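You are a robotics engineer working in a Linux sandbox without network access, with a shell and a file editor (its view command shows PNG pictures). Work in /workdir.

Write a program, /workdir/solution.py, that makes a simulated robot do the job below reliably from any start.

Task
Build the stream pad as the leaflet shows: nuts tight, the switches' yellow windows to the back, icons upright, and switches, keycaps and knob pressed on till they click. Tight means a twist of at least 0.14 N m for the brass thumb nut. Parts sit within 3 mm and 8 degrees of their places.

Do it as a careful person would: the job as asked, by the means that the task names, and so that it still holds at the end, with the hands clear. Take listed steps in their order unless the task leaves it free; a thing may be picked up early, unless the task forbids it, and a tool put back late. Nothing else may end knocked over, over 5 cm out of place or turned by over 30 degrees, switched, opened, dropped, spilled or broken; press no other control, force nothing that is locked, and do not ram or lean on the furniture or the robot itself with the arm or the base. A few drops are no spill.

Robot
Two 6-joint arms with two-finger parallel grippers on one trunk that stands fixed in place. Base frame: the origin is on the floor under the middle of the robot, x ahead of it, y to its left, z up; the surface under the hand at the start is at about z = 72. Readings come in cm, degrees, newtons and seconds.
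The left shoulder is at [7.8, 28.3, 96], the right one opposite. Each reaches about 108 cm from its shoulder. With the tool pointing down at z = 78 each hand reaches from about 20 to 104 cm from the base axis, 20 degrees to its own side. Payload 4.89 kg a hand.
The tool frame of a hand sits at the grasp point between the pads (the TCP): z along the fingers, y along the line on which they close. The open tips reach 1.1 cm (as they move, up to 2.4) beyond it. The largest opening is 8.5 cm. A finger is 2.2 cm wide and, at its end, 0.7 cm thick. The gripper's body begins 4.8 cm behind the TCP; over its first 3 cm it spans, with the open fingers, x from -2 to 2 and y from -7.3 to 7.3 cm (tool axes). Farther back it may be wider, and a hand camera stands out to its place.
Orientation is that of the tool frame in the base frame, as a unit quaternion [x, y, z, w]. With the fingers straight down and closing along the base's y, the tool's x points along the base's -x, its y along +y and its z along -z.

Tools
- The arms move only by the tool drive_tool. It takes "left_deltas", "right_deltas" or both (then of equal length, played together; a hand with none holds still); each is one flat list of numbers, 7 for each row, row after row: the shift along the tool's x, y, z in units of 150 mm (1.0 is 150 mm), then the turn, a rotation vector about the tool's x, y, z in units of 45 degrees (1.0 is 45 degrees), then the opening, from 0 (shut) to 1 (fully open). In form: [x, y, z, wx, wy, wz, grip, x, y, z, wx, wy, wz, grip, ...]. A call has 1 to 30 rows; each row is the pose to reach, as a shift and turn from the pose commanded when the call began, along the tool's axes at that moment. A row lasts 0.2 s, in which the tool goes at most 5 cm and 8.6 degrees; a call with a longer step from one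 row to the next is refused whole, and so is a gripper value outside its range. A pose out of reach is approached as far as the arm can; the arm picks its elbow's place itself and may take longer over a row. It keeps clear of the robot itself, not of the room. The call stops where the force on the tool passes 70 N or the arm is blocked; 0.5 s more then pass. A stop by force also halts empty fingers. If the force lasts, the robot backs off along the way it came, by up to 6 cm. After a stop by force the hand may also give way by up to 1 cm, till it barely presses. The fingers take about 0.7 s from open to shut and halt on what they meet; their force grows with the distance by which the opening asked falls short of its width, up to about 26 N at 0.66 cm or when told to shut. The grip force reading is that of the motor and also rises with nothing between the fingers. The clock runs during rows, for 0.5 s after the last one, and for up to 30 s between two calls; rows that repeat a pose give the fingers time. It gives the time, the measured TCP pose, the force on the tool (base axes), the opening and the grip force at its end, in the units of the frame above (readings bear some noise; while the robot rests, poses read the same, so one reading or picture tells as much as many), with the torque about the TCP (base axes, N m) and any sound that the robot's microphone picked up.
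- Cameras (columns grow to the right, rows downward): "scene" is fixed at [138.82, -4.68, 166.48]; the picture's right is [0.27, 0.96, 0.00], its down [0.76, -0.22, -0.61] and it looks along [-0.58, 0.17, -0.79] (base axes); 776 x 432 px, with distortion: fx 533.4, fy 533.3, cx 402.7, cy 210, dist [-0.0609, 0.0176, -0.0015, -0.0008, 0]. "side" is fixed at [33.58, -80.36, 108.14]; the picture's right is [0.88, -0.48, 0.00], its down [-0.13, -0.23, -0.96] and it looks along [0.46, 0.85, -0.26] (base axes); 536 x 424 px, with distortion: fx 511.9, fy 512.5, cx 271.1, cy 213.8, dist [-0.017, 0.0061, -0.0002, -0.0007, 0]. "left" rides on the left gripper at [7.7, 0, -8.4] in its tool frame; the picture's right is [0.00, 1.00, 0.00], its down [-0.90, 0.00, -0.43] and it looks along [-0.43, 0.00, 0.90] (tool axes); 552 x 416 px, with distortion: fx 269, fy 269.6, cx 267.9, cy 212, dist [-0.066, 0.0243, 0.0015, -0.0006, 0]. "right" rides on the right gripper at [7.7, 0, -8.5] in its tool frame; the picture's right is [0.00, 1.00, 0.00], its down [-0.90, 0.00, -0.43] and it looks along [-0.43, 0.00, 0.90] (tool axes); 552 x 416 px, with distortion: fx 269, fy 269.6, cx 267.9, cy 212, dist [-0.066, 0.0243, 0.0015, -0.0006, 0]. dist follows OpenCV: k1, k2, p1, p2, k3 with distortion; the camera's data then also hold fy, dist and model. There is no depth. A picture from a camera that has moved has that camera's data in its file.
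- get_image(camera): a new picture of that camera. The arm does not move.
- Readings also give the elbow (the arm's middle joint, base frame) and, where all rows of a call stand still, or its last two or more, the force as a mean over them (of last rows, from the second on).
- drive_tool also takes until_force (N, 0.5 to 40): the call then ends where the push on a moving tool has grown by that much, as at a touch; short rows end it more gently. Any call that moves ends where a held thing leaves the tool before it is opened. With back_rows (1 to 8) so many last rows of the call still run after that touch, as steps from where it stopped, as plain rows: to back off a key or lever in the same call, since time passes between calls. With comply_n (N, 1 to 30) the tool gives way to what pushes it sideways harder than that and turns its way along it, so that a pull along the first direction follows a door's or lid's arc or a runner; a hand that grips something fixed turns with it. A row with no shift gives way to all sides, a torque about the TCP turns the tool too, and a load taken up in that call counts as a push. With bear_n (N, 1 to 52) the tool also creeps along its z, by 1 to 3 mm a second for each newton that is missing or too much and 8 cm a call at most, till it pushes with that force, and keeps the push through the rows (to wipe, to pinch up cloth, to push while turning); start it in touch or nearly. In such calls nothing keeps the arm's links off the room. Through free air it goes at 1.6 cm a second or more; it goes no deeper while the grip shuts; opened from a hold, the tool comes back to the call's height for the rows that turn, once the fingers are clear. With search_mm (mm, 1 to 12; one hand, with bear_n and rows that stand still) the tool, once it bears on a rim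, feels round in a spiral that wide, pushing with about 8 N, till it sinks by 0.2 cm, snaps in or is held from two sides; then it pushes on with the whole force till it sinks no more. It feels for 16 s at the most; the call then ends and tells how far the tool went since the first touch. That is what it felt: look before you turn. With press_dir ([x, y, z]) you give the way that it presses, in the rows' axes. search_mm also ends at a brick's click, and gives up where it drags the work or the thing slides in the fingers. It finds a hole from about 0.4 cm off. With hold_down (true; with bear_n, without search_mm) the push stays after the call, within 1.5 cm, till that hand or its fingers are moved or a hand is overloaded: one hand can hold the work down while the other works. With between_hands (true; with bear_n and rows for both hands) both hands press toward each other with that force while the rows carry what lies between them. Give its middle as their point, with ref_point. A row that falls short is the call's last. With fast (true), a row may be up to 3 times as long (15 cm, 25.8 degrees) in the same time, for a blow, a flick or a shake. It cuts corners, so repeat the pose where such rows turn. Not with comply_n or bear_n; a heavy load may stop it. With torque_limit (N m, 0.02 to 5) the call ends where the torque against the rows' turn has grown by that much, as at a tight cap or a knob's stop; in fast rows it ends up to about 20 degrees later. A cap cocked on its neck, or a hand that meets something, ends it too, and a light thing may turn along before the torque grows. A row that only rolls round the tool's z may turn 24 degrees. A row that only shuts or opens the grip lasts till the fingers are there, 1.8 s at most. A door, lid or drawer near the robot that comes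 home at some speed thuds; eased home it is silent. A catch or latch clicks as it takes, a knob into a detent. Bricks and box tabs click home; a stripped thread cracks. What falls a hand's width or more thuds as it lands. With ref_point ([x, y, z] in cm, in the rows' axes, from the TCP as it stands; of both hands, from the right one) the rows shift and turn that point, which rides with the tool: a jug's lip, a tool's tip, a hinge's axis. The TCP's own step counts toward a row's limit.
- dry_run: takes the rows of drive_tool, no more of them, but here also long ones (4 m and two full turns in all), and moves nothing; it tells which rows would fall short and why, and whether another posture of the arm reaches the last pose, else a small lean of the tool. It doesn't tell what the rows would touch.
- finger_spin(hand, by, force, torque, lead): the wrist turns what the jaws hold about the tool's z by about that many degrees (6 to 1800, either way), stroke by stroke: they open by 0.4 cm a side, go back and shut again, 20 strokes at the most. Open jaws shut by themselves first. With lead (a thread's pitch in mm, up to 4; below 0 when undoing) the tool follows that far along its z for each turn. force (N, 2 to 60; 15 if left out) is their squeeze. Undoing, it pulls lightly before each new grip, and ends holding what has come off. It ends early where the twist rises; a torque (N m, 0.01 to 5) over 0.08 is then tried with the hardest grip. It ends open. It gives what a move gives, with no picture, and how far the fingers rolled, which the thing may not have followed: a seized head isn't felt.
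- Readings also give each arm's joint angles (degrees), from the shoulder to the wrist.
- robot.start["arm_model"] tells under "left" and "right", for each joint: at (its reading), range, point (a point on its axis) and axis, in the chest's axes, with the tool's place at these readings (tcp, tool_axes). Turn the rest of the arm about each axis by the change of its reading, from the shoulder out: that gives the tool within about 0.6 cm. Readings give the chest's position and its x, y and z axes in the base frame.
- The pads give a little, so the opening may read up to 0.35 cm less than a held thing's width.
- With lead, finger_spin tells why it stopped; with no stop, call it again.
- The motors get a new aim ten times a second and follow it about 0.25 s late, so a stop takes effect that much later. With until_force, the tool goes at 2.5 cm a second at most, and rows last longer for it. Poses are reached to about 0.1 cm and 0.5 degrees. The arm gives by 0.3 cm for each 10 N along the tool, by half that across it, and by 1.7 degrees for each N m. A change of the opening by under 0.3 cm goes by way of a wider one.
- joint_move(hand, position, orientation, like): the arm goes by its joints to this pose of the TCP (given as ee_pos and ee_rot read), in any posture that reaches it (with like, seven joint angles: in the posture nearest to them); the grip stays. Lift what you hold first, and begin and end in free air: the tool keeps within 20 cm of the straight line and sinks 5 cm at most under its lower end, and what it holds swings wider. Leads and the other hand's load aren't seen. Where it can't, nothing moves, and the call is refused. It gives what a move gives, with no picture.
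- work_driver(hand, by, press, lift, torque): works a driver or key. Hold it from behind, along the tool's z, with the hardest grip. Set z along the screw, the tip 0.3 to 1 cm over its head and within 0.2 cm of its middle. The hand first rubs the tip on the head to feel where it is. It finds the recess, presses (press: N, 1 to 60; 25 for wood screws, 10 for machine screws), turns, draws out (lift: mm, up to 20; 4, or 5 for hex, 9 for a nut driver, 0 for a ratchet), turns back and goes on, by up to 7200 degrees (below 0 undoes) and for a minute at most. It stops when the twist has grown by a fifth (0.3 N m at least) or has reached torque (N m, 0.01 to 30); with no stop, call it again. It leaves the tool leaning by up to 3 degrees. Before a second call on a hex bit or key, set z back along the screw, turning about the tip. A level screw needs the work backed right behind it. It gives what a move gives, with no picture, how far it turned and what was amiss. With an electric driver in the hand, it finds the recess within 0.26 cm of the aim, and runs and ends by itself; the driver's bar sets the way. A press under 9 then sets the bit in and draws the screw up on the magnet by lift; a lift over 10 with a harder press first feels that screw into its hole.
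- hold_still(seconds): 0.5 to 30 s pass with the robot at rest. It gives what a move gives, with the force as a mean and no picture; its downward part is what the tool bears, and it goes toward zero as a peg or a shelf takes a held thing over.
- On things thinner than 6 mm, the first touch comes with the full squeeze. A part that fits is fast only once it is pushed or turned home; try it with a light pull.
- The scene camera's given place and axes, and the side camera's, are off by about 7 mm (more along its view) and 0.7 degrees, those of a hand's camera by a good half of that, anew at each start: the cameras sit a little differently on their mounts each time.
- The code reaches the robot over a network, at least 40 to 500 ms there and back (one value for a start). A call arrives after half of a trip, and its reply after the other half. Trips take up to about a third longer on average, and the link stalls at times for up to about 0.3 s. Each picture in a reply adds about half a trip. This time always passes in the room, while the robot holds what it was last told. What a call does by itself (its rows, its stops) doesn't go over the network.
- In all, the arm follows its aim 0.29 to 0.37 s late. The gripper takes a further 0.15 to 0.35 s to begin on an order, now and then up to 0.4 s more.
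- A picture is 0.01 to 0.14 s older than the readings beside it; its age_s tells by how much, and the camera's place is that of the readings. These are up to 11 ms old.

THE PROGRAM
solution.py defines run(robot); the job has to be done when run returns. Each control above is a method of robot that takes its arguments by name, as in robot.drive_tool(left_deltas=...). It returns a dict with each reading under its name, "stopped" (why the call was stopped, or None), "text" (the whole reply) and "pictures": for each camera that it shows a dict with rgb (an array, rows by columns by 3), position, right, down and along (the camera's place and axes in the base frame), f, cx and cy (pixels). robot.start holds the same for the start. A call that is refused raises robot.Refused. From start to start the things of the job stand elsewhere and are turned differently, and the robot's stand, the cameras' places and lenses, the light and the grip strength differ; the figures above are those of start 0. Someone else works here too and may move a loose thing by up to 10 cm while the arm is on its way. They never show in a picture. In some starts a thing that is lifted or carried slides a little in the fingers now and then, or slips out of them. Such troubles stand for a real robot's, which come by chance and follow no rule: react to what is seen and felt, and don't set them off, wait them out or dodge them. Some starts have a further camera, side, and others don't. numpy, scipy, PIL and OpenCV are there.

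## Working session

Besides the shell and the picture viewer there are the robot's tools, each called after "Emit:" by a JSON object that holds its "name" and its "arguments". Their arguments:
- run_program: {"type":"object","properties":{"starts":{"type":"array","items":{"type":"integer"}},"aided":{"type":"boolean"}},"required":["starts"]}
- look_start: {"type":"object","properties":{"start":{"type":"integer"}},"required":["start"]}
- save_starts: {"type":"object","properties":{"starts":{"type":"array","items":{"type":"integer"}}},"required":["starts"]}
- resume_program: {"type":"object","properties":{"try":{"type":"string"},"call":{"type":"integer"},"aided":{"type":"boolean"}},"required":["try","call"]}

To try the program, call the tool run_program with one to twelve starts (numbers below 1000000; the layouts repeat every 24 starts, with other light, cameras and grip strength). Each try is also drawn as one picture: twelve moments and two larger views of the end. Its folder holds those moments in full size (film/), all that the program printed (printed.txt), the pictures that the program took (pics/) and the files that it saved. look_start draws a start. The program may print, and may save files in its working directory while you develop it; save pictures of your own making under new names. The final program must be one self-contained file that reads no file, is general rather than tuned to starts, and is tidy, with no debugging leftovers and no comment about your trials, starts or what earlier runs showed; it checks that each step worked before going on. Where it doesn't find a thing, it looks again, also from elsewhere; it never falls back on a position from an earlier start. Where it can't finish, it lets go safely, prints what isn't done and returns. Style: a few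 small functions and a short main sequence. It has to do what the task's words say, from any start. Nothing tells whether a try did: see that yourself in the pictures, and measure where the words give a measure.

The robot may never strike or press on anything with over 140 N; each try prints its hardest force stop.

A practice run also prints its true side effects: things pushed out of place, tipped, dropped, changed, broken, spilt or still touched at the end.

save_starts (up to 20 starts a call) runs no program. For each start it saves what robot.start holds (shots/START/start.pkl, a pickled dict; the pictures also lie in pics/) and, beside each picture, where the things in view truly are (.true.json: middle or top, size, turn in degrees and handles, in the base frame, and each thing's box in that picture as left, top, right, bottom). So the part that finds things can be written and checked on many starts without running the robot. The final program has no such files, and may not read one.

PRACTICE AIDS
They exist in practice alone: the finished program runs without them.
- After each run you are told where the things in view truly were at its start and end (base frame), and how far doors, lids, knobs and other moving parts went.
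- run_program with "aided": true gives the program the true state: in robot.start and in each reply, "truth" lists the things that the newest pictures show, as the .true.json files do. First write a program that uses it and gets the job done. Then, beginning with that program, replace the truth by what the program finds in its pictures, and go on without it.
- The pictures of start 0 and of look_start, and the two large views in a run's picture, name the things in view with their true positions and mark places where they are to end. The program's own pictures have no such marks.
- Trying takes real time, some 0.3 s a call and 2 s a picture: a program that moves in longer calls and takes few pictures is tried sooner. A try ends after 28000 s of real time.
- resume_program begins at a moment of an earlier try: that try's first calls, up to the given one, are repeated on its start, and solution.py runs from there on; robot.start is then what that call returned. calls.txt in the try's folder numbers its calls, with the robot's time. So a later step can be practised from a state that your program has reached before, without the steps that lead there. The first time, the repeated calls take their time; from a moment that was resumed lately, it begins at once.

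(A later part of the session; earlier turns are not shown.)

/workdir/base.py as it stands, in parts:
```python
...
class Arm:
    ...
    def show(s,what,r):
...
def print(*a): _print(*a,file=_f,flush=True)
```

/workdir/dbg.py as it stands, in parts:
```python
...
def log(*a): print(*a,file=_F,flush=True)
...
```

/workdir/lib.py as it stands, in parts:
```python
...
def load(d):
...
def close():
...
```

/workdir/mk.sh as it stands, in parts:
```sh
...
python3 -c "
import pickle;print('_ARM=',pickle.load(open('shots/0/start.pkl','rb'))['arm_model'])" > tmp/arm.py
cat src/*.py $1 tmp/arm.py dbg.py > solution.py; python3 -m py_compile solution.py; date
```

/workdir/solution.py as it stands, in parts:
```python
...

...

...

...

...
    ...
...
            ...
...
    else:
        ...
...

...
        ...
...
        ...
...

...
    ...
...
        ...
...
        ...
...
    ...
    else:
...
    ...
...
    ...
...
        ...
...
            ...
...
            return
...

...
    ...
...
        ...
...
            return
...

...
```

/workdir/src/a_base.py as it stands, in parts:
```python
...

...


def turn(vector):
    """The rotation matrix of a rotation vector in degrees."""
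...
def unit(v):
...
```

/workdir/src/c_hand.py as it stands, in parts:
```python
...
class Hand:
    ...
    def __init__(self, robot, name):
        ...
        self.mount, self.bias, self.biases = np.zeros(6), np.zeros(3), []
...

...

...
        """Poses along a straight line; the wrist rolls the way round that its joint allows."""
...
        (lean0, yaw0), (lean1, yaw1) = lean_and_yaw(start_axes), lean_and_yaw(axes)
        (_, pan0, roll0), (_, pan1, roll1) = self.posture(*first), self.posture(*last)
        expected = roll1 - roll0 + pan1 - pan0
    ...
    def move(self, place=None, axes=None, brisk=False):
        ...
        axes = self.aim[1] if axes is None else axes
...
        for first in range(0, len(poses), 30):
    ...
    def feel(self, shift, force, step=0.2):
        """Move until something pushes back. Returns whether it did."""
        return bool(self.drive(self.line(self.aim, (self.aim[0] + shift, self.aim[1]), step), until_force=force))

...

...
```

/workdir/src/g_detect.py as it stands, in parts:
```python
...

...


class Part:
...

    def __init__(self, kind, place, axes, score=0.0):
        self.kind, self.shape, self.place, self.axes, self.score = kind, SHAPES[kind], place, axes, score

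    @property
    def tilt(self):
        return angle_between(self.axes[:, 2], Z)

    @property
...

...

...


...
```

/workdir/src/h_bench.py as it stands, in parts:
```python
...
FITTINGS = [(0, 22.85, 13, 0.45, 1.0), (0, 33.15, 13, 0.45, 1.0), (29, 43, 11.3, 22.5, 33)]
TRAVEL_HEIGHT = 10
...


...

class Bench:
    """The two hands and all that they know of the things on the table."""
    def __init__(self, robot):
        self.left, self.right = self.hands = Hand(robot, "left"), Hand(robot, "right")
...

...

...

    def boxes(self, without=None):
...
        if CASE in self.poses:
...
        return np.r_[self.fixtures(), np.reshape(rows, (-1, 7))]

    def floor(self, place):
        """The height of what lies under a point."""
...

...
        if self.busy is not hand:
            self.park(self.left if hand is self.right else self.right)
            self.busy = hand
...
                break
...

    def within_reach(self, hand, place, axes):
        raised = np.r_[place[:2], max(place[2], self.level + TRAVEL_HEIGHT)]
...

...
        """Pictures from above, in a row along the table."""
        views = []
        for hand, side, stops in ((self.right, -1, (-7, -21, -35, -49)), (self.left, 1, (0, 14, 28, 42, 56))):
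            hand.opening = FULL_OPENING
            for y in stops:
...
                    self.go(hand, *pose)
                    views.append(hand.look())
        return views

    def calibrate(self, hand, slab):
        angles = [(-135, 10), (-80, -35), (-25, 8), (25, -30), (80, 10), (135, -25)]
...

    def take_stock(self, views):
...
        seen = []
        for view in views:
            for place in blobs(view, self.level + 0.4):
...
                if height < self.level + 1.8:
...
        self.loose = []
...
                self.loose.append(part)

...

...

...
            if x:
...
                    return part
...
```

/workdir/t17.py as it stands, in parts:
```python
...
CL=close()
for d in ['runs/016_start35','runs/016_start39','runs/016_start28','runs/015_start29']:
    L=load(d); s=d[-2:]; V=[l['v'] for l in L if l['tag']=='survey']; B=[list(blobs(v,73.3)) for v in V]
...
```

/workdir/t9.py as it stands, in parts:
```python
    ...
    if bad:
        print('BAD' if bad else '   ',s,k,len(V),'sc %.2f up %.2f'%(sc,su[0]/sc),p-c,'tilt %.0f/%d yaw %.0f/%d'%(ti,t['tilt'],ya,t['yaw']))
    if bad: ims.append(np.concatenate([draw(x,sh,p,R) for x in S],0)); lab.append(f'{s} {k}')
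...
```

```bash
cd /workdir && python3 - <<'E'
s=open('src/g_detect.py').read()
s+='''

LEAST_SCORE = {"switch": 0.7, "knob": 1.2, "nut": 2.0, **dict.fromkeys(ICONS, 1.6)}


class Part:
    """A small part at the pose that was measured or is wanted for it."""

    def __init__(self, kind, place, axes, score=0.0):
        self.kind, self.shape, self.place, self.axes, self.score = kind, SHAPES[kind], place, axes, score

    @property
    def tilt(self):
        return angle_between(self.axes[:, 2], Z)

    @property
    def box(self):
        yaw = heading(self.axes)
        points = self.shape.points @ self.axes.T @ turn(yaw * Z)
        half_x, half_y, top = points.max(0)
        sizes = (half_x, half_y, 0) if self.shape.square else (0, 0, np.hypot(*points.T[:2]).max())
        return (*self.place[:2], yaw, *sizes, self.place[2] + top)

    def distance(self, place):
        return np.linalg.norm((self.place - place)[:2])

    def shows_in(self, view):
        score = Sight(view, self.place).score(self.shape, self.place[None], self.axes[None])[0]
        return score > 0.4 * LEAST_SCORE[self.kind]


def recognise(views, middle, shifts=(X, Y, Z)):
    """The part that the views show near a point, if there is one."""
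    sights = [Sight(view, middle) for view in views]
    kinds = sorted({kind for sight in sights for kind in likely_kinds(sight)})
    fits = [(kind, *fit_pose(sights, SHAPES[kind], middle, shifts)) for kind in kinds]
    parts = [Part(kind, place, axes, score) for kind, score, place, axes in fits if score > LEAST_SCORE[kind]]
    return max(parts, key=lambda part: part.score, default=None)
'''
open('src/g_detect.py','w').write(s)

s=open('src/h_bench.py').read()
a=s.index('class Part:'); b=s.index('class Bench:')
s=s[:a]+s[b:]
s=s.replace("self.poses, self.loose, self.mounted, self.busy = {}, [], [], None","self.poses, self.loose, self.fitted, self.layers, self.busy = {}, [], [], [], None")
a=s.index('    def boxes('); b=s.index('    def floor(')
s=s[:a]+'''    def seat(self, kind, spot):
        """A part as it is to sit on the pad."""
        place, axes = self.poses[CASE]
        return Part(kind, place + axes @ (*spot, SEAT_HEIGHTS[kind] + SHAPES[kind].height / 2), axes)

    def boxes(self, without=None):
        rows = [part.box for part in self.loose + [self.seat(*job) for job in self.fitted] if part is not without]
        if CASE in self.poses:
            rows += [box_on(self.poses[CASE], *pin, 0.3, 0.3, 2.05) for pin in STUDS + KEYS[:len(self.layers) > 0]]
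        return np.r_[self.fixtures(), np.reshape(rows, (-1, 7))]

'''+s[b:]
a=s.index('    def go('); b=s.index('    def within_reach(')
s=s[:a]+'''    def go(self, hand, place, axes):
        """Take a hand to a pose, just high enough over what is in the way. The other hand makes room first."""
        if self.busy is not hand:
            self.park(self.left if hand is self.right else self.right)
            self.busy = hand
        spheres, boxes = np.r_[gripper_spheres(hand.opening), np.reshape(hand.load, (-1, 4))], self.boxes()
        for height in self.level + np.array([0, 6.5, 8, TRAVEL_HEIGHT]):
            start, end = (np.r_[p[:2], max(p[2], height)] for p in (hand.aim[0], place))
            if all(clearance(boxes, spheres, *pose) > 0.9 for pose in hand.line((start, hand.aim[1]), (end, axes), 1)):
                break
        for pose in ((start, hand.aim[1]), (end, axes), (place, axes)):
            if np.linalg.norm(hand.aim[0] - pose[0]) > 0.01 or not np.allclose(hand.aim[1], pose[1]):
                hand.move(*pose, brisk=not len(hand.load))

'''+s[b:]
a=s.index('    def scan(')
s=s[:a]+'''    def scan(self, x=80, pitch=-LENS_TILT):
        """Pictures from above, in a row along the table."""
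        views = []
        for hand, side, stops in ((self.right, -1, (-7, -21, -35, -49)), (self.left, 1, (0, 14, 28, 42, 56))):
            hand.opening = FULL_OPENING
            for y in stops:
                pose = aim_camera(np.array([x, y + (x - 80) * 0.7, self.level]), tool_axes(90 * side, pitch), 26)
                if self.within_reach(hand, *pose):
                    self.go(hand, *pose)
                    views.append(hand.look())
        return views

'''+s[s.index('    def calibrate('):s.index('    def take_stock(')]+'''    def take_stock(self, views):
        """List the loose parts that the views show."""
        seen = []
        for view in views:
            for place in blobs(view, self.level + 0.4):
                height, eye = self.floor(place) + 0.7, view.pose[0]
                if height < self.level + 1.8:
                    seen.append(recognise([view], place + (place - eye) * (height - place[2]) / (place - eye)[2], (X, Y)))
        self.loose = []
        for part in sorted(filter(None, seen), key=lambda part: -part.score):
            if all(other.distance(part.place) > 1.5 for other in self.loose):
                self.loose.append(part)

    def examine(self, guess):
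        """Look at a listed part and its neighbours from close by. Returns what truly lies there."""
        hand = self.nearer_hand(guess.place)
        views = self.views(hand, guess.place, [(-55, 0), (55, 0)][::1 if hand.posture(*hand.aim)[2] > 0 else -1])
        for old in [part for part in self.loose if part.distance(guess.place) < 4.5]:
            self.loose.remove(old)
            part = recognise(views, old.place)
            if part and all(map(part.shows_in, views)) and all(p.distance(part.place) > 1 for p in self.loose):
                self.loose.append(self.straightened(part, views))
        return next((part for part in self.loose if part.distance(guess.place) < 1.3), None)

    def straightened(self, part, views):
        """The part standing upright on what is under it, if the views bear that out; else as it is."""
        middle = np.r_[part.place[:2], self.floor(part.place) + part.shape.height / 2]
        score, place, axes = fit_upright([Sight(view, middle) for view in views], part.shape, middle)
        upright = score > (0.75 if part.tilt < 9 else 0.93) * part.score and abs(place[2] - part.place[2]) < 0.5
        return Part(part.kind, place, axes, part.score) if upright else part

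    def find(self, kind):
        """A loose part of that kind, measured from close by. If none is listed, the table is searched anew."""
        for attempt, x in enumerate((None, 80, 70, 88, 60)):
            if x:
                self.take_stock(self.scan(x))
            guesses = [part for part in self.loose if part.kind == kind or attempt == 2]
            for guess in sorted(guesses, key=lambda part: (part.kind != kind, -part.score)):
                part = self.examine(guess) if guess in self.loose or guess.kind == kind else None
                if part and part.kind == kind:
                    return part
        raise Failure(f"no {kind} is to be seen")

    def measure(self, hand, slab, pose, search=2.5):
        """Look at a slab from two sides, and search round its last pose. Returns its pose, if it is there."""
        views = self.views(hand, pose[0], [(-70, -12), (70, -12)], 19)
        starts = [pose, spot(views, slab, pose[0], slab.half + 1 + search, 0.15)[1]]
        share, pose = max((refine(views, slab, start) for start in starts), key=lambda fit: fit[0])
        log("! measure", round(share, 2), pose[0], round(heading(pose[1]), 2))
        return pose if share > 0.3 else None
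'''
s=s.replace("TRAVEL_HEIGHT = 10\n",'''TRAVEL_HEIGHT = 10
# How far above the case's top each part's foot is when it is home.
SEAT_HEIGHTS = {"nut": 0.65, "switch": 0.16, "knob": 0.9, **dict.fromkeys(ICONS, 1.37)}
''')
open('src/h_bench.py','w').write(s)

s=open('src/c_hand.py').read()
s=s.replace('''    def line(self, place, axes, step=4.8, sweep=8.4):
        """Poses along a straight line; the wrist rolls the way round that its joint allows."""
        start, start_axes = self.aim
''','''    def line(self, first, last, step=4.8, sweep=8.4):
        """Poses along a straight line; the wrist rolls the way round that its joint allows."""
        (start, start_axes), (place, axes) = first, last
''').replace("self.posture(*self.aim), self.posture(place, axes)","self.posture(*first), self.posture(*last)")
s=s.replace("poses = self.line(place, axes, 7, 18) if brisk else self.line(place, axes)","poses = self.line(self.aim, (place, axes), *((7, 18) if brisk else ()))")
s=s.replace("self.line(self.aim[0] + shift, self.aim[1], step)","self.line(self.aim, (self.aim[0] + shift, self.aim[1]), step)")
s=s.replace("self.aim, self.opening, self.sounds = self.pose, FULL_OPENING, []","self.aim, self.opening, self.load, self.sounds = self.pose, FULL_OPENING, [], []")
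s+='''
    def search(self, force=10):
        """Feel round for the hole under what the hand holds, and push it in."""
        self.drive([self.aim] * 3, bear_n=force, search_mm=3)

    def let_go(self, gap, rise):
        self.grip(self.width + gap)
        self.load = []
        self.move(self.aim[0] + rise * Z)
'''
open('src/c_hand.py','w').write(s)
s=open('src/a_base.py').read()
s=s.replace('''def turn(vector):''','''class Failure(Exception):
    """The job can't go on."""


def turn(vector):''',1)
open('src/a_base.py','w').write(s)
E
cat > src/i_grasp.py <<'E'


# ---------------------------------------------------------------- taking things up

# How far above a part's foot the fingertips hold it for fitting.
GRIP_HEIGHTS = {"nut": 0.55, "switch": 0.74, "knob": 1.1, **dict.fromkeys(ICONS, 0.55)}


class Grasp:
    """A hand's hold on a thing: the thing's pose in the tool's frame, and the opening with which to reach for it."""

    def __init__(self, hand, offset, axes, opening):
        self.hand, self.offset, self.axes, self.opening = hand, np.array(offset, float), axes, opening

    def tool_for(self, place, axes):
        tool = axes @ self.axes.T
        return place - tool @ self.offset, tool

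    def held_at(self, place, axes):
        return place + axes @ self.offset, axes @ self.axes


def room(bench, grasp, pose, boxes, opening):
    """The gap that the hand leaves to all else when it holds the thing at a pose; far below zero out of reach."""
    tool = grasp.tool_for(*pose)
    return clearance(boxes, gripper_spheres(opening), *tool) if bench.within_reach(grasp.hand, *tool) else -9


def closings(part):
    """Yields the ways to close on a part: the tool's yaw, the part's axes once squeezed, and its width till then."""
    if part.shape.square:
        normals = np.r_[part.axes.T[:2], -part.axes.T[:2]]
    else:
        level = unit(np.cross(Z, part.axes[:, 2]) + 0.01 * X)
        normals = turn(np.outer(np.arange(0, 360, 30 if part.tilt < 15 else 180), Z)) @ level
    for normal in normals:
        across = unit(normal * (1, 1, 0))
        if angle_between(normal, across) < 46:
            width = 2 * abs(part.shape.points @ part.axes.T @ across).max()
            yield np.degrees(np.arctan2(-across[0], across[1])), turn(swing(normal, across)) @ part.axes, width


def fitting_grasp(bench, part, seat):
    """The best grasp from straight above with which one hand can take the part to its seat, if there is one."""
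    boxes, best = bench.boxes(part), (0, None)
    depth = tip_reach(1.7) + GRIP_HEIGHTS[part.kind] - part.shape.height / 2
    asides = (0, -0.3, 0.3) if part.shape.square else (0,)
    goals = [seat.axes] if part.shape.square else seat.axes @ turn(np.outer(np.arange(0, 360, 45), Z))
    for hand, (yaw, axes, width), aside, gap in itertools.product(bench.hands, closings(part), asides, (1.3, 0.5)):
        grasp = Grasp(hand, (aside, 0, depth), tool_axes(yaw).T @ axes, width + gap)
        here = room(bench, grasp, (part.place, axes), boxes, grasp.opening)
        for goal in goals if here > 0.12 else ():
            there = room(bench, grasp, (seat.place, goal), boxes, width - 0.2)
            rolls = [abs(hand.posture(*grasp.tool_for(*pose))[2]) for pose in ((part.place, axes), (seat.place, goal))]
            worth = 3 + min(here, 0.4) + 3 * min(there, 0.3) + 0.3 * gap - 2 * abs(aside) - sum(rolls) / 700
            worth += 0.3 * (hand is bench.busy)
            if there > -0.3 and worth > best[0]:
                best = worth, (grasp, axes, goal)
    return best[1]


def righting_grasps(bench, part):
    """Yields grasps that may lean, each with its worth, the part's axes in it and the tool's pitch for setting down."""
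    boxes = bench.boxes(part)
    boxes = boxes[np.hypot(*(boxes[:, :2] - part.place[:2]).T) < 25 + np.hypot(*boxes[:, 3:5].T)]
    for hand, (yaw, axes, width), pitch in itertools.product(bench.hands, closings(part), range(-56, 33, 8)):
        tool, (ahead, _, up) = tool_axes(yaw, pitch), turn(-yaw * Z) @ axes[:, 2]
        lean = np.degrees(np.arctan2(ahead, up))
        end_pitch = np.clip(pitch + lean, -58, 34)
        left = abs(pitch + lean - end_pitch)
        if not bench.within_reach(hand, part.place - 2.4 * tool[:, 2], tool):
            continue
        for aside, cover, gap in itertools.product((0, -0.35, 0.35, -0.7, 0.7), (0.35, 0.1, -0.15), (1.0, 0.4)):
            grasp = Grasp(hand, (aside, 0, tip_reach(1.7) - cover), tool.T @ axes, width + gap)
            here = room(bench, grasp, (part.place, axes), boxes, grasp.opening)
            end_tool = tool_axes(0, end_pitch)
            foot = (part.shape.points @ grasp.axes.T + grasp.offset) @ end_tool[2]
            drop = max(foot.min() - (gripper_spheres(width)[:, :3] @ end_tool[2]).min(), 0)
            worth = 8 * min(here, 0.2) + 0.4 * gap + 1.5 * cover - 0.7 * abs(aside) - 4 * drop - width
            if here > -0.3:
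                yield worth - left / 12 - (abs(pitch) + abs(end_pitch)) / 150, grasp, axes, end_pitch


def pick_up(bench, grasp, pose, still_there, widths):
    """Close the hand on the thing at that pose and lift it. The grasp is corrected for where the tool came to rest."""
    hand, (place, axes) = grasp.hand, grasp.tool_for(*pose)
    hand.opening = grasp.opening
    bench.go(hand, place + 3 * Z, axes)
    hand.settle(place + 1.8 * Z, axes, 0.1)
    if not still_there(hand.look()):
        raise Trouble("it has been moved")
    if hand.feel(place + 0.1 * Z - hand.pose[0], 4, 0.4):
        hand.move(hand.aim[0] + 0.15 * Z)
        if hand.pose[0][2] > place[2] + 0.6:
            hand.move(place + 3 * Z)
            raise Trouble("the fingers met something on the way down")
    else:
        hand.settle(place, axes, 0.07)
    hand.grip(0)
    grasp.offset = hand.pose[1].T @ (pose[0] - hand.pose[0]) * (1, 0, 1)
    hand.move(place + 2.5 * Z)
    if not widths[0] < hand.width < widths[1]:
        hand.move(place + 0.3 * Z) if hand.width > 0.5 else None
        hand.let_go(1, 3)
        raise Trouble("the grip missed")


def take_part(bench, part, grasp, axes):
    bench.loose.remove(part)
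    try:
        pick_up(bench, grasp, (part.place, axes), part.shows_in, (0.9, 2.6))
    except Trouble:
        bench.loose.append(part)
        raise
    grasp.hand.load = [(*grasp.offset, 1.1)]


def clear_spot(bench, part, grasp, pitch):
    """A pose for the held part on a free patch of the board that both hands can reach, with the tool at that pitch."""
    boxes, (middle, board_axes), options = bench.boxes(), bench.poses[BOARD], []
    for x, y, yaw in itertools.product(range(-11, 12, 3), range(-24, 19, 3), range(-135, 136, 45)):
        axes = tool_axes(yaw, pitch) @ grasp.axes
        place = middle + board_axes @ (x, y, -(part.shape.points @ axes[2]).min())
        free = clearance(boxes[boxes[:, 6] > bench.level + 0.1], np.zeros((1, 4)), place, DOWN)
        if free > 3 and all(bench.within_reach(hand, place + 2 * Z, DOWN) for hand in (grasp.hand, bench.left)):
            gap = room(bench, grasp, (place + 0.8 * Z, axes), boxes, 4)
            roll = abs(grasp.hand.posture(*grasp.tool_for(place, axes))[2])
            way = np.linalg.norm(place - grasp.hand.aim[0])
            options.append((min(free, 6) + 5 * min(gap, 0.3) - way / 20 - roll / 200, place, axes))
    return max(options, key=lambda option: option[0])[1:]


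def set_down(bench, part, grasp, pitch=0):
    """Put the held part on a free patch of the board."""
    hand, pose = grasp.hand, clear_spot(bench, part, grasp, pitch)
    place, axes = grasp.tool_for(*pose)
    bench.go(hand, place + 2.5 * Z, axes)
    if hand.width > 0.5:
        hand.move(place + 1.0 * Z)
        hand.feel(-1.6 * Z, 2, 0.12)
        bench.loose.append(Part(part.kind, *pose, score=9))
    hand.let_go(1.5, 3)


def bring_in(bench, part):
    """Move a part that lies tipped, hemmed in or far off to where it can be taken from straight above."""
    _, grasp, axes, pitch = max(righting_grasps(bench, part), key=lambda option: option[0], default=[None] * 4)
    if grasp is None:
        bench.loose.remove(part)
        raise Trouble(f"no way to grip the {part.kind}")
    log("! bring in", grasp.hand.name, grasp.offset, grasp.opening, "tool z", grasp.tool_for(part.place, axes)[1][:, 2], "end", pitch)
    take_part(bench, part, grasp, axes)
    set_down(bench, part, grasp, pitch)


def fetch(bench, kind, spot):
    """Take up a part of that kind, upright and ready for its seat. Returns it, the grasp and its turn on the seat."""
    for _ in range(6):
        part, seat = bench.find(kind), bench.seat(kind, spot)
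        log("! found", kind, part.place, "tilt %.0f yaw %.0f score %.1f" % (part.tilt, heading(part.axes), part.score))
        plan = fitting_grasp(bench, part, seat) if part.tilt < 1 else None
        if plan:
            take_part(bench, part, *plan[:2])
            return part, plan[0], seat.axes.T @ plan[2]
        bring_in(bench, part)
    raise Trouble(f"the {kind} won't stand upright")
E
cat > src/j_steps.py <<'E'


# ---------------------------------------------------------------- the steps of the leaflet

def stacked(bench, slab):
    """The pose of a layer on the pad."""
    below = bench.layers[:bench.layers.index(slab)] if slab in bench.layers else bench.layers
    place, axes = bench.poses[CASE]
    return place + sum(layer.thickness for layer in below + [slab]) * Z, axes


def lay(bench, slab):
    """Lower a layer over the case's two studs."""
    hand = bench.left
    bench.poses[CASE] = bench.measure(hand, CASE, bench.poses[CASE]) or bench.poses[CASE]
    pose = bench.measure(hand, slab, bench.poses[slab])
    if pose is None:
        raise Trouble("the layer isn't in its place")
    grasp = Grasp(hand, (0, 0, tip_reach(5.4) - slab.thickness - 0.3), tool_axes(90).T, 7)
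    pick_up(bench, grasp, pose, lambda view: refine([view], slab, pose, reaches=(2,))[0] > 0.15, (4.6, 5.8))
    del bench.poses[slab]
    hand.load = [(x, y, grasp.offset[2], 0.4) for x in range(-8, 9, 2) for y in (-2.5, 0, 2.5)]
    place, axes = grasp.tool_for(*stacked(bench, slab))
    bench.go(hand, place + 3.5 * Z, axes)
    for attempt in range(4):
        view = hand.look()
        share, held = refine([view], slab, grasp.held_at(*view.tool))
        keep("layer", slab=slab.thickness, held=held, expected=grasp.held_at(*view.tool))
        log("! in hand", round(share, 2), view.tool[1].T @ (held[0] - grasp.held_at(*view.tool)[0]), heading(held[1]))
        grasp.offset, grasp.axes = view.tool[1].T @ (held[0] - view.tool[0]), view.tool[1].T @ held[1]
        place, axes = grasp.tool_for(*stacked(bench, slab))
        hand.settle(place + 2.4 * Z, axes)
        hand.feel(-2.6 * Z, 4)
        log("! height", hand.pose[0] - place)
        if hand.pose[0][2] > place[2] + 0.8 and attempt:
            hand.search()
            log("! height", hand.pose[0] - place)
        if hand.pose[0][2] < place[2] + 0.8:
            break
        hand.move(place + 3.5 * Z)
    else:
        raise Failure("the layer won't go over the studs")
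    hand.let_go(1.4, 4)
    bench.layers.append(slab)


def track_pad(bench, views):
    """Follow the pad, which a push may shift, by its plate's outline."""
    share, (place, axes) = refine(views, OUTLINE, stacked(bench, PLATE), reaches=(7, 3, 1.5))
    log("! pad", round(share, 2), place - stacked(bench, PLATE)[0], round(heading(axes), 2))
    if share < 0.25:
        raise Trouble("the pad isn't where it was")
    bench.poses[CASE] = np.r_[place[:2], bench.poses[CASE][0][2]], axes


def check_hold(grasp, part, view):
    """Measure how the part sits between the fingers, and correct the grasp."""
    (place, axes), tool = grasp.held_at(*view.tool), view.tool[1]
    steps = np.geomspace(0.12, 0.015, 12)
    scores, places, turns = climb([Sight(view, place)], part.shape, place[None], axes[None], steps, tool.T[:2], tool.T[1:2])
    shift, lean = tool.T @ (places[0] - place), angle_between(turns[0][:, 2], axes[:, 2])
    log("! hold", scores, shift, round(lean), grasp.offset)
    keep("hold", kind=part.kind, expected=(place, axes), seen=(places[0], turns[0]))
    if scores[0] < 0.4 * LEAST_SCORE[part.kind] or np.linalg.norm(shift) > 0.25 or lean > 12:
        raise Trouble("it has slid in the fingers")
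    return Grasp(grasp.hand, grasp.offset + shift, grasp.axes, grasp.opening)


def lower_onto(bench, part, grasp, spot, spin, free, home):
    """Lower the held part to within home of its seat, which it first meets from free above it."""
    hand = grasp.hand
    for attempt in range(4):
        seat = bench.seat(part.kind, spot)
        place, axes = grasp.tool_for(seat.place, seat.axes @ spin)
        bench.go(hand, place + (free + 1.6) * Z, axes)
        if hand.width < 0.5:
            raise Trouble("it has slipped out of the fingers")
        view = hand.look()
        track_pad(bench, [view])
        seat = bench.seat(part.kind, spot)
        place, axes = check_hold(grasp, part, view).tool_for(seat.place, seat.axes @ spin)
        hand.settle(place + (free + 0.25) * Z, axes)
        heard = len(hand.sounds)
        hand.feel(-(free + 0.7) * Z, 3, 0.1)
        log("! height", hand.pose[0] - place, hand.sounds[heard:])
        if "snap" not in hand.sounds[heard:] and (hand.pose[0][2] > place[2] + home or part.kind != "nut"):
            hand.search()
            log("! searched", hand.pose[0] - place, hand.sounds[heard:])
        if "snap" in hand.sounds[heard:] or part.kind == "nut" and hand.pose[0][2] < place[2] + home:
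            return
    raise Trouble("it won't go in")


def fit(bench, kind, spot):
    """Fetch a part and fit it at a spot of the pad."""
    part, grasp, spin = fetch(bench, kind, spot)
    hand = grasp.hand
    try:
        lower_onto(bench, part, grasp, spot, spin, *APPROACHES[kind])
    except Trouble as trouble:
        log("! trouble while holding:", trouble)
        set_down(bench, part, grasp)
        raise
    if kind == "nut":
        tighten(bench, hand, spot)
    hand.let_go(0.4, 3)
    bench.fitted.append((kind, spot))


def tighten(bench, hand, spot):
    hand.grip(hand.width + 1)
    hand.settle(np.r_[bench.seat("nut", spot).place[:2], hand.aim[0][2] + 0.1], hand.aim[1])
    for _ in range(3):
        hand.reply = hand.robot.finger_spin(hand=hand.name, by=1200, lead=0.8, torque=0.2)
        hand.aim = hand.pose
        if "rose to the torque" in hand.reply["text"]:
            return
    raise Failure("the nut doesn't get tight")


APPROACHES = {"nut": (1.4, 0.8), "switch": (0.5, 0.2), "knob": (1.0, 0.2), **dict.fromkeys(ICONS, (0.4, 0.1))}
OUTLINE = Slab((5.4, 16, 0.15), 1.15, PLATE.colour)
E
cat > src/k_main.py <<'E'


def persist(step, *arguments):
    for _ in range(5):
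        try:
            return step(*arguments)
        except Trouble as trouble:
            log("! TROUBLE", trouble)
    raise Failure("too many troubles")


def run(robot):
    bench = Bench(robot)
    bench.set_up()
    keep('state',poses={n:bench.poses[globals()[n]] for n in 'BOARD CASE HOLDER TRAY CIRCUIT FOAM PLATE'.split()},mounts={h.name:h.mount.copy() for h in bench.hands})
    for slab in (CIRCUIT, FOAM, PLATE):
        persist(lay, bench, slab)
    jobs = [("nut", stud) for stud in STUDS] + [("switch", key) for key in KEYS[1:]]
    jobs += list(zip(ICONS, KEYS[1:])) + [("knob", KEYS[0])]
    for kind, spot in jobs:
        log("! =====", kind, spot)
        checkpoint(bench)
        persist(fit, bench, kind, spot)
    bench.views(bench.busy, bench.poses[CASE][0] + 2 * Z, [(-55, 0), (55, 0)])
    for hand in bench.hands:
        bench.park(hand)
E
cat >> dbg.py <<'E'
def checkpoint(b):
    names={globals()[n]:n for n in 'BOARD CASE HOLDER TRAY CIRCUIT FOAM PLATE'.split()}
    keep('check',n=b.left.robot.n,poses={names[s]:p for s,p in b.poses.items()},loose=[(p.kind,p.place,p.axes,p.score) for p in b.loose],fitted=list(b.fitted),layers=[names[s] for s in b.layers],
         hands={h.name:dict(mount=h.mount.copy(),bias=h.bias,biases=list(h.biases),aim=h.aim,opening=h.opening) for h in b.hands},busy=b.busy.name)
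    log('! checkpoint',b.left.robot.n)
E
echo > e0.py; ./mk.sh e0.py; python3 - <<'E'
from lib import *
import lib
lib.log=print; lib.keep=lambda *a,**k:0
class R: start=pickle.load(open('shots/0/start.pkl','rb'))
CL=close()
for d in ['runs/015_start29','runs/015_start43']+sorted(glob.glob('runs/016*')):
    L=load(d); s=d[-2:]; b=Bench(R); st=[l for l in L if l['tag']=='state'][0]
    b.poses={getattr(lib,n):p for n,p in st['poses'].items()}; b.layers=[CIRCUIT,FOAM,PLATE]
    for ss,t,V in CL:
        if ss==s:
            p=recognise(V,np.array(t['centre']))
            if p: b.loose.append(b.straightened(p,V))
    t0=time.time(); n=0
    for p in b.loose:
        spot=STUDS[0] if p.kind=='nut' else KEYS[0] if p.kind=='knob' else KEYS[1+list(ICONS).index(p.kind)] if p.kind in ICONS else KEYS[3]
        plan=fitting_grasp(b,p,b.seat(p.kind,spot)) if p.tilt<1 else None
        if plan: n+=1; continue
        o=max(righting_grasps(b,p),key=lambda o:o[0],default=None)
        if o is None: print(s,p.kind,p.place,'NONE'); continue
        w,g,ax,pi=o; T=g.tool_for(p.place,ax); c=clear_spot(b,p,g,pi)
        print(s,p.kind,np.round(p.place),'tilt %.0f'%p.tilt,g.hand.name[0],g.offset[::2],'open %.1f room %.2f lean %.0f end %.0f left %.0f'%(g.opening,room(b,g,(p.place,ax),b.boxes(p),g.opening),angle_between(T[1][:,2],-Z),pi,angle_between(c[1][:,2],Z)))
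    print(s,'direct',n,'%.0fs'%(time.time()-t0))
E
```

```text
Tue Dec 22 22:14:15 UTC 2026
29 switch [ 93. -36.  73.] tilt 100 r [0.   2.59] open 2.6 room 0.19 lean 8 end -58 left 34
29 nut [91. -7. 74.] tilt 0 r [0.   2.09] open 3.2 room 0.31 lean 8 end -8 left 0
29 switch [91. -2. 74.] tilt 0 r [0.   2.09] open 2.6 room 0.36 lean 8 end -8 left 0
29 orange [59.  6. 73.] tilt 27 l [0.   2.59] open 3.1 room 0.21 lean 16 end 7 left 0
29 direct 12 3s
43 orange [100. -42.  72.] tilt 0 r [0.   2.34] open 2.8 room 0.30 lean 8 end 8 left 0
43 switch [ 81. -15.  74.] tilt 3 r [0.   2.09] open 2.6 room 0.71 lean 0 end -3 left 0
43 knob [96. -4. 73.] tilt 0 r [0.   2.09] open 2.9 room 0.29 lean 16 end 16 left 0
43 blue [91.  3. 73.] tilt 0 l [0.   2.34] open 2.8 room 0.30 lean 8 end 8 left 0
43 nut [93. 14. 73.] tilt 88 l [-0.35  2.09] open 3.2 room 0.20 lean 16 end -58 left 46
43 direct 12 3s
27 yellow [101. -35.  73.] tilt 0 r [0.35 2.34] open 2.8 room 0.25 lean 16 end 16 left 0
27 red [ 68. -23.  73.] tilt 34 l [0.   2.34] open 2.8 room 0.35 lean 32 end 2 left 0
27 switch [101. -18.  74.] tilt 0 r [0.   2.09] open 2.6 room 0.22 lean 16 end 16 left 0
27 nut [ 94. -15.  74.] tilt 0 r [0.   2.09] open 3.2 room 0.31 lean 8 end 8 left 0
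27 switch [ 66. -12.  73.] tilt 148 l [0.   2.59] open 2.6 room 0.29 lean 32 end -58 left 58
27 purple [69. -6. 73.] tilt 30 l [0.   2.34] open 3.2 room 0.20 lean 8 end -17 left 0
27 blue [98. 10. 73.] tilt 0 l [-0.35  2.34] open 2.8 room 0.25 lean 16 end -16 left 0
27 direct 10 5s
28 switch [ 77. -30.  74.] tilt 15 r [0.   2.59] open 2.6 room 0.23 lean 24 end -9 left 0
28 yellow [59. -0. 73.] tilt 23 l [0.   2.34] open 3.1 room 0.18 lean 0 end -15 left 0
28 red [91.  1. 73.] tilt 0 l [0.   2.34] open 2.8 room 0.30 lean 8 end 8 left 0
28 nut [58. 14. 73.] tilt 88 l [0.   2.34] open 3.2 room 0.21 lean 56 end 32 left 0
28 nut [97. 14. 73.] tilt 0 l [0.   2.09] open 3.2 room 0.17 lean 16 end 16 left 0
28 direct 11 4s
31 pink [ 63. -23.  73.] tilt 0 l [0.35 2.09] open 2.2 room 0.02 lean 0 end 0 left 0
31 switch [ 63. -21.  74.] tilt 0 l [0.7  2.09] open 2.6 room 0.38 lean 0 end 0 left 0
31 purple [90. -2. 73.] tilt 0 r [0.   2.34] open 2.8 room 0.30 lean 8 end 8 left 0
31 red [59. -0. 73.] tilt 46 l [-0.35  2.09] open 2.8 room 0.22 lean 48 end -2 left 0
31 switch [93.  1. 73.] tilt 0 l [-0.7   2.09] open 2.6 room 0.36 lean 16 end -16 left 0
31 direct 11 5s
33 switch [ 75. -38.  73.] tilt 0 r [-0.7   2.09] open 2.6 room 0.37 lean 0 end 0 left 0
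33 orange [ 64. -18.  73.] tilt 39 l [0.7  2.34] open 2.8 room 0.21 lean 24 end 15 left 0
33 red [98. -1. 73.] tilt 44 r [-0.7   2.09] open 2.8 room 0.29 lean 32 end -58 left 18
33 blue [93.  6. 73.] tilt 0 l [-0.35  2.34] open 2.8 room 0.25 lean 16 end -16 left 0
33 direct 13 3s
35 switch [ 94. -19.  74.] tilt 11 r [0.   2.09] open 2.6 room 0.62 lean 0 end -0 left 0
35 switch [ 62. -18.  73.] tilt 98 l [-0.35  2.34] open 2.6 room 0.30 lean 56 end 34 left 8
35 pink [92. -2. 73.] tilt 0 r [0.   2.34] open 2.8 room 0.30 lean 8 end 8 left 0
35 red [98. -0. 73.] tilt 40 l [-0.7   2.09] open 2.9 room 0.34 lean 32 end -58 left 14
35 yellow [93.  7. 73.] tilt 0 l [0.   2.34] open 2.8 room 0.30 lean 8 end -8 left 0
35 direct 11 2s
37 green [103. -31.  72.] tilt 0 r [0.35 2.34] open 2.8 room 0.25 lean 16 end 16 left 0
37 switch [ 98. -30.  73.] tilt 142 r [0.   2.59] open 2.6 room 0.24 lean 32 end -58 left 52
37 orange [99.  2. 72.] tilt 0 l [-0.7   2.34] open 2.8 room 0.24 lean 32 end -32 left 0
37 nut [103.  13.  73.] tilt 0 l [0.   2.34] open 3.2 room 0.27 lean 24 end 24 left 0
37 direct 13 2s
39 switch [ 90. -25.  73.] tilt 0 r [0.   2.09] open 2.6 room 0.51 lean 0 end 0 left 0
39 switch [ 99. -23.  73.] tilt 0 r [0.   2.59] open 2.6 room 0.23 lean 16 end -16 left 0
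39 blue [ 72. -21.  73.] tilt 0 r [0.   2.09] open 2.8 room 0.20 lean 0 end 0 left 0
39 yellow [ 82. -17.  73.] tilt 0 r [0.   2.09] open 2.8 room 0.20 lean 0 end 0 left 0
39 switch [ 85. -14.  74.] tilt 0 r [0.   2.09] open 2.6 room 0.42 lean 0 end 0 left 0
39 pink [103. -10.  72.] tilt 0 r [0.7  2.34] open 2.8 room 0.24 lean 32 end 32 left 0
39 green [69. -0. 73.] tilt 30 l [0.   2.09] open 2.8 room 0.22 lean 32 end 2 left 0
39 knob [96.  2. 74.] tilt 0 l [-0.35  2.09] open 2.9 room 0.19 lean 16 end 16 left 0
39 direct 8 5s
44 orange [ 82. -33.  73.] tilt 99 r [-0.35  2.34] open 2.8 room 0.19 lean 32 end -58 left 9
44 knob [ 93. -24.  73.] tilt 34 r [0.   2.34] open 2.9 room 0.32 lean 0 end 33 left 1
44 switch [ 93. -20.  73.] tilt 0 r [0.7  2.09] open 2.6 room 0.44 lean 0 end 0 left 0
44 switch [ 94. -12.  73.] tilt 97 r [-0.35  2.09] open 2.6 room 0.27 lean 8 end -58 left 47
44 direct 12 2s
```

Emit:
{"name": "run_program", "arguments": {"starts": [0,2], "aided": true}}

```text
start 0: the program ran to its end; ended at 729 s after 305 calls; force stops 0; side effects: none; picture: runs/017_start0/film.png
truly, at the start (base frame, cm): pad circuit board middle [71.7, 29.5, 74.8], turned -90.0 degrees; plate foam middle [80.7, 29.5, 74.1], turned -90.0 degrees; switch plate middle [89.7, 29.5, 74.0], turned -90.0 degrees; brass thumb nut middle [96.5, 13.2, 73.6], turned 162.0 degrees; brass thumb nut middle [89.1, 18.5, 73.6], turned 162.0 degrees; hot swap switch middle [88.7, -38.3, 72.8], turned 12.0 degrees; hot swap switch middle [94.2, -30.5, 73.7], turned -167.0 degrees; hot swap switch middle [80.5, -24.8, 73.7], turned 144.0 degrees; hot swap switch middle [93.0, -10.4, 73.7], turned 143.0 degrees; hot swap switch middle [63.6, -28.3, 72.8],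 turned 163.0 degrees; hot swap switch middle [94.4, 2.8, 73.7], turned 178.0 degrees; hot swap switch middle [98.9, -19.0, 72.8], turned -23.0 degrees; red icon keycap middle [71.1, -34.2, 73.4], turned 67.0 degrees; orange icon keycap middle [102.2, 10.9, 72.5], turned 179.0 degrees; yellow icon keycap middle [66.8, 6.3, 73.4], turned 79.0 degrees; green icon keycap middle [79.2, -17.9, 73.4], turned 143.0 degrees
truly, at the end (base frame, cm): pad circuit board middle [76.1, 1.4, 75.4], turned -89.0 degrees; plate foam middle [76.2, 1.5, 74.8], turned -89.0 degrees; switch plate middle [76.2, 1.5, 75.1], turned -89.0 degrees; brass thumb nut middle [76.0, 8.5, 75.8], turned 146.0 degrees; brass thumb nut middle [76.2, -5.5, 75.8], turned 121.0 degrees; hot swap switch middle [72.6, -13.6, 73.7], turned -90.0 degrees; hot swap switch middle [94.2, -30.5, 73.7], turned -167.0 degrees; hot swap switch middle [80.5, -24.8, 73.7], turned 144.0 degrees; hot swap switch middle [93.0, -10.4, 73.7], turned 143.0 degrees; hot swap switch middle [63.6, -28.3, 72.8], turned 163.0 degrees; hot swap switch middle [94.4, 2.8, 73.7], turned 178.0 degrees; hot swap switch middle [98.9, -19.0, 72.8], turned -23.0 degrees; red icon keycap middle [71.1, -34.2, 73.4], turned 67.0 degrees; orange icon keycap middle [102.2, 10.9, 72.5], turned 179.0 degrees; yellow icon keycap middle [66.8, 6.3, 73.4], turned 79.0 degrees; green icon keycap middle [79.2, -17.9, 73.4], turned 143.0 degrees
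Traceback (most recent call last):
  File "solution.py", line 1213, in run
    try: _run(Spy(robot))
         ~~~~^^^^^^^^^^^^
  File "solution.py", line 1169, in run
    persist(fit, bench, kind, spot)
    ~~~~~~~^^^^^^^^^^^^^^^^^^^^^^^^
  File "solution.py", line 1155, in persist
    raise Failure("too many troubles")
<run_path>.Failure: too many troubles

start 2: the program ran to its end; ended at 104 s after 67 calls; force stops 0; side effects: none; picture: runs/017_start2/film.png
truly, at the start (base frame, cm): pad circuit board middle [71.7, 29.5, 74.8], turned -90.0 degrees; plate foam middle [80.7, 29.5, 74.1], turned -90.0 degrees; switch plate middle [89.7, 29.5, 74.0], turned -90.0 degrees; brass thumb nut middle [86.5, -3.7, 73.6], turned -36.0 degrees; brass thumb nut middle [81.1, 15.0, 73.6], turned 19.0 degrees; hot swap switch middle [69.9, -13.8, 73.7], turned -178.0 degrees; hot swap switch middle [93.4, -29.4, 73.7], turned 95.0 degrees; hot swap switch middle [70.9, -28.7, 73.7], turned 58.0 degrees; hot swap switch middle [91.9, -18.3, 73.7], turned -104.0 degrees; hot swap switch middle [91.2, 4.3, 73.7], turned 11.0 degrees; hot swap switch middle [78.8, -31.8, 73.7], turned -107.0 degrees; hot swap switch middle [85.1, -40.1, 72.8], turned -114.0 degrees; red icon keycap middle [76.2, -9.7, 73.4], turned 6.0 degrees; orange icon keycap middle [81.5, -15.1, 73.4], turned -54.0 degrees; yellow icon keycap middle [74.0, -16.9, 73.4], turned -115.0 degrees; green icon keycap middle [78.5, -22.5, 73.4], turned 93.0 degrees
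truly, at the end (base frame, cm): pad circuit board middle [73.6, 16.0, 75.6], turned -91.0 degrees; plate foam middle [80.7, 29.5, 74.1], turned -90.0 degrees; switch plate middle [89.7, 29.5, 74.0], turned -90.0 degrees; brass thumb nut middle [86.5, -3.7, 73.6], turned -36.0 degrees; brass thumb nut middle [81.1, 15.0, 73.6], turned 19.0 degrees; hot swap switch middle [69.9, -13.8, 73.7], turned -178.0 degrees; hot swap switch middle [93.4, -29.4, 73.7], turned 95.0 degrees; hot swap switch middle [70.9, -28.7, 73.7], turned 58.0 degrees; hot swap switch middle [91.9, -18.3, 73.7], turned -104.0 degrees; hot swap switch middle [91.2, 4.3, 73.7], turned 11.0 degrees; hot swap switch middle [78.8, -31.8, 73.7], turned -107.0 degrees; hot swap switch middle [85.1, -40.1, 72.8], turned -114.0 degrees; red icon keycap middle [76.2, -9.7, 73.4], turned 6.0 degrees; orange icon keycap middle [81.5, -15.1, 73.4], turned -54.0 degrees; yellow icon keycap middle [74.0, -16.9, 73.4], turned -115.0 degrees; green icon keycap middle [78.5, -22.5, 73.4], turned 93.0 degrees
Traceback (most recent call last):
  File "solution.py", line 1213, in run
    try: _run(Spy(robot))
         ~~~~^^^^^^^^^^^^
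  File "solution.py", line 1163, in run
    persist(lay, bench, slab)
    ~~~~~~~^^^^^^^^^^^^^^^^^^
  File "solution.py", line 1152, in persist
    return step(*arguments)
  File "solution.py", line 1040, in lay
    pose = bench.measure(hand, slab, bench.poses[slab])
                                     ~~~~~~~~~~~^^^^^^
KeyError: <<run_path>.Slab object at 0x7f24a11c6c40>
```

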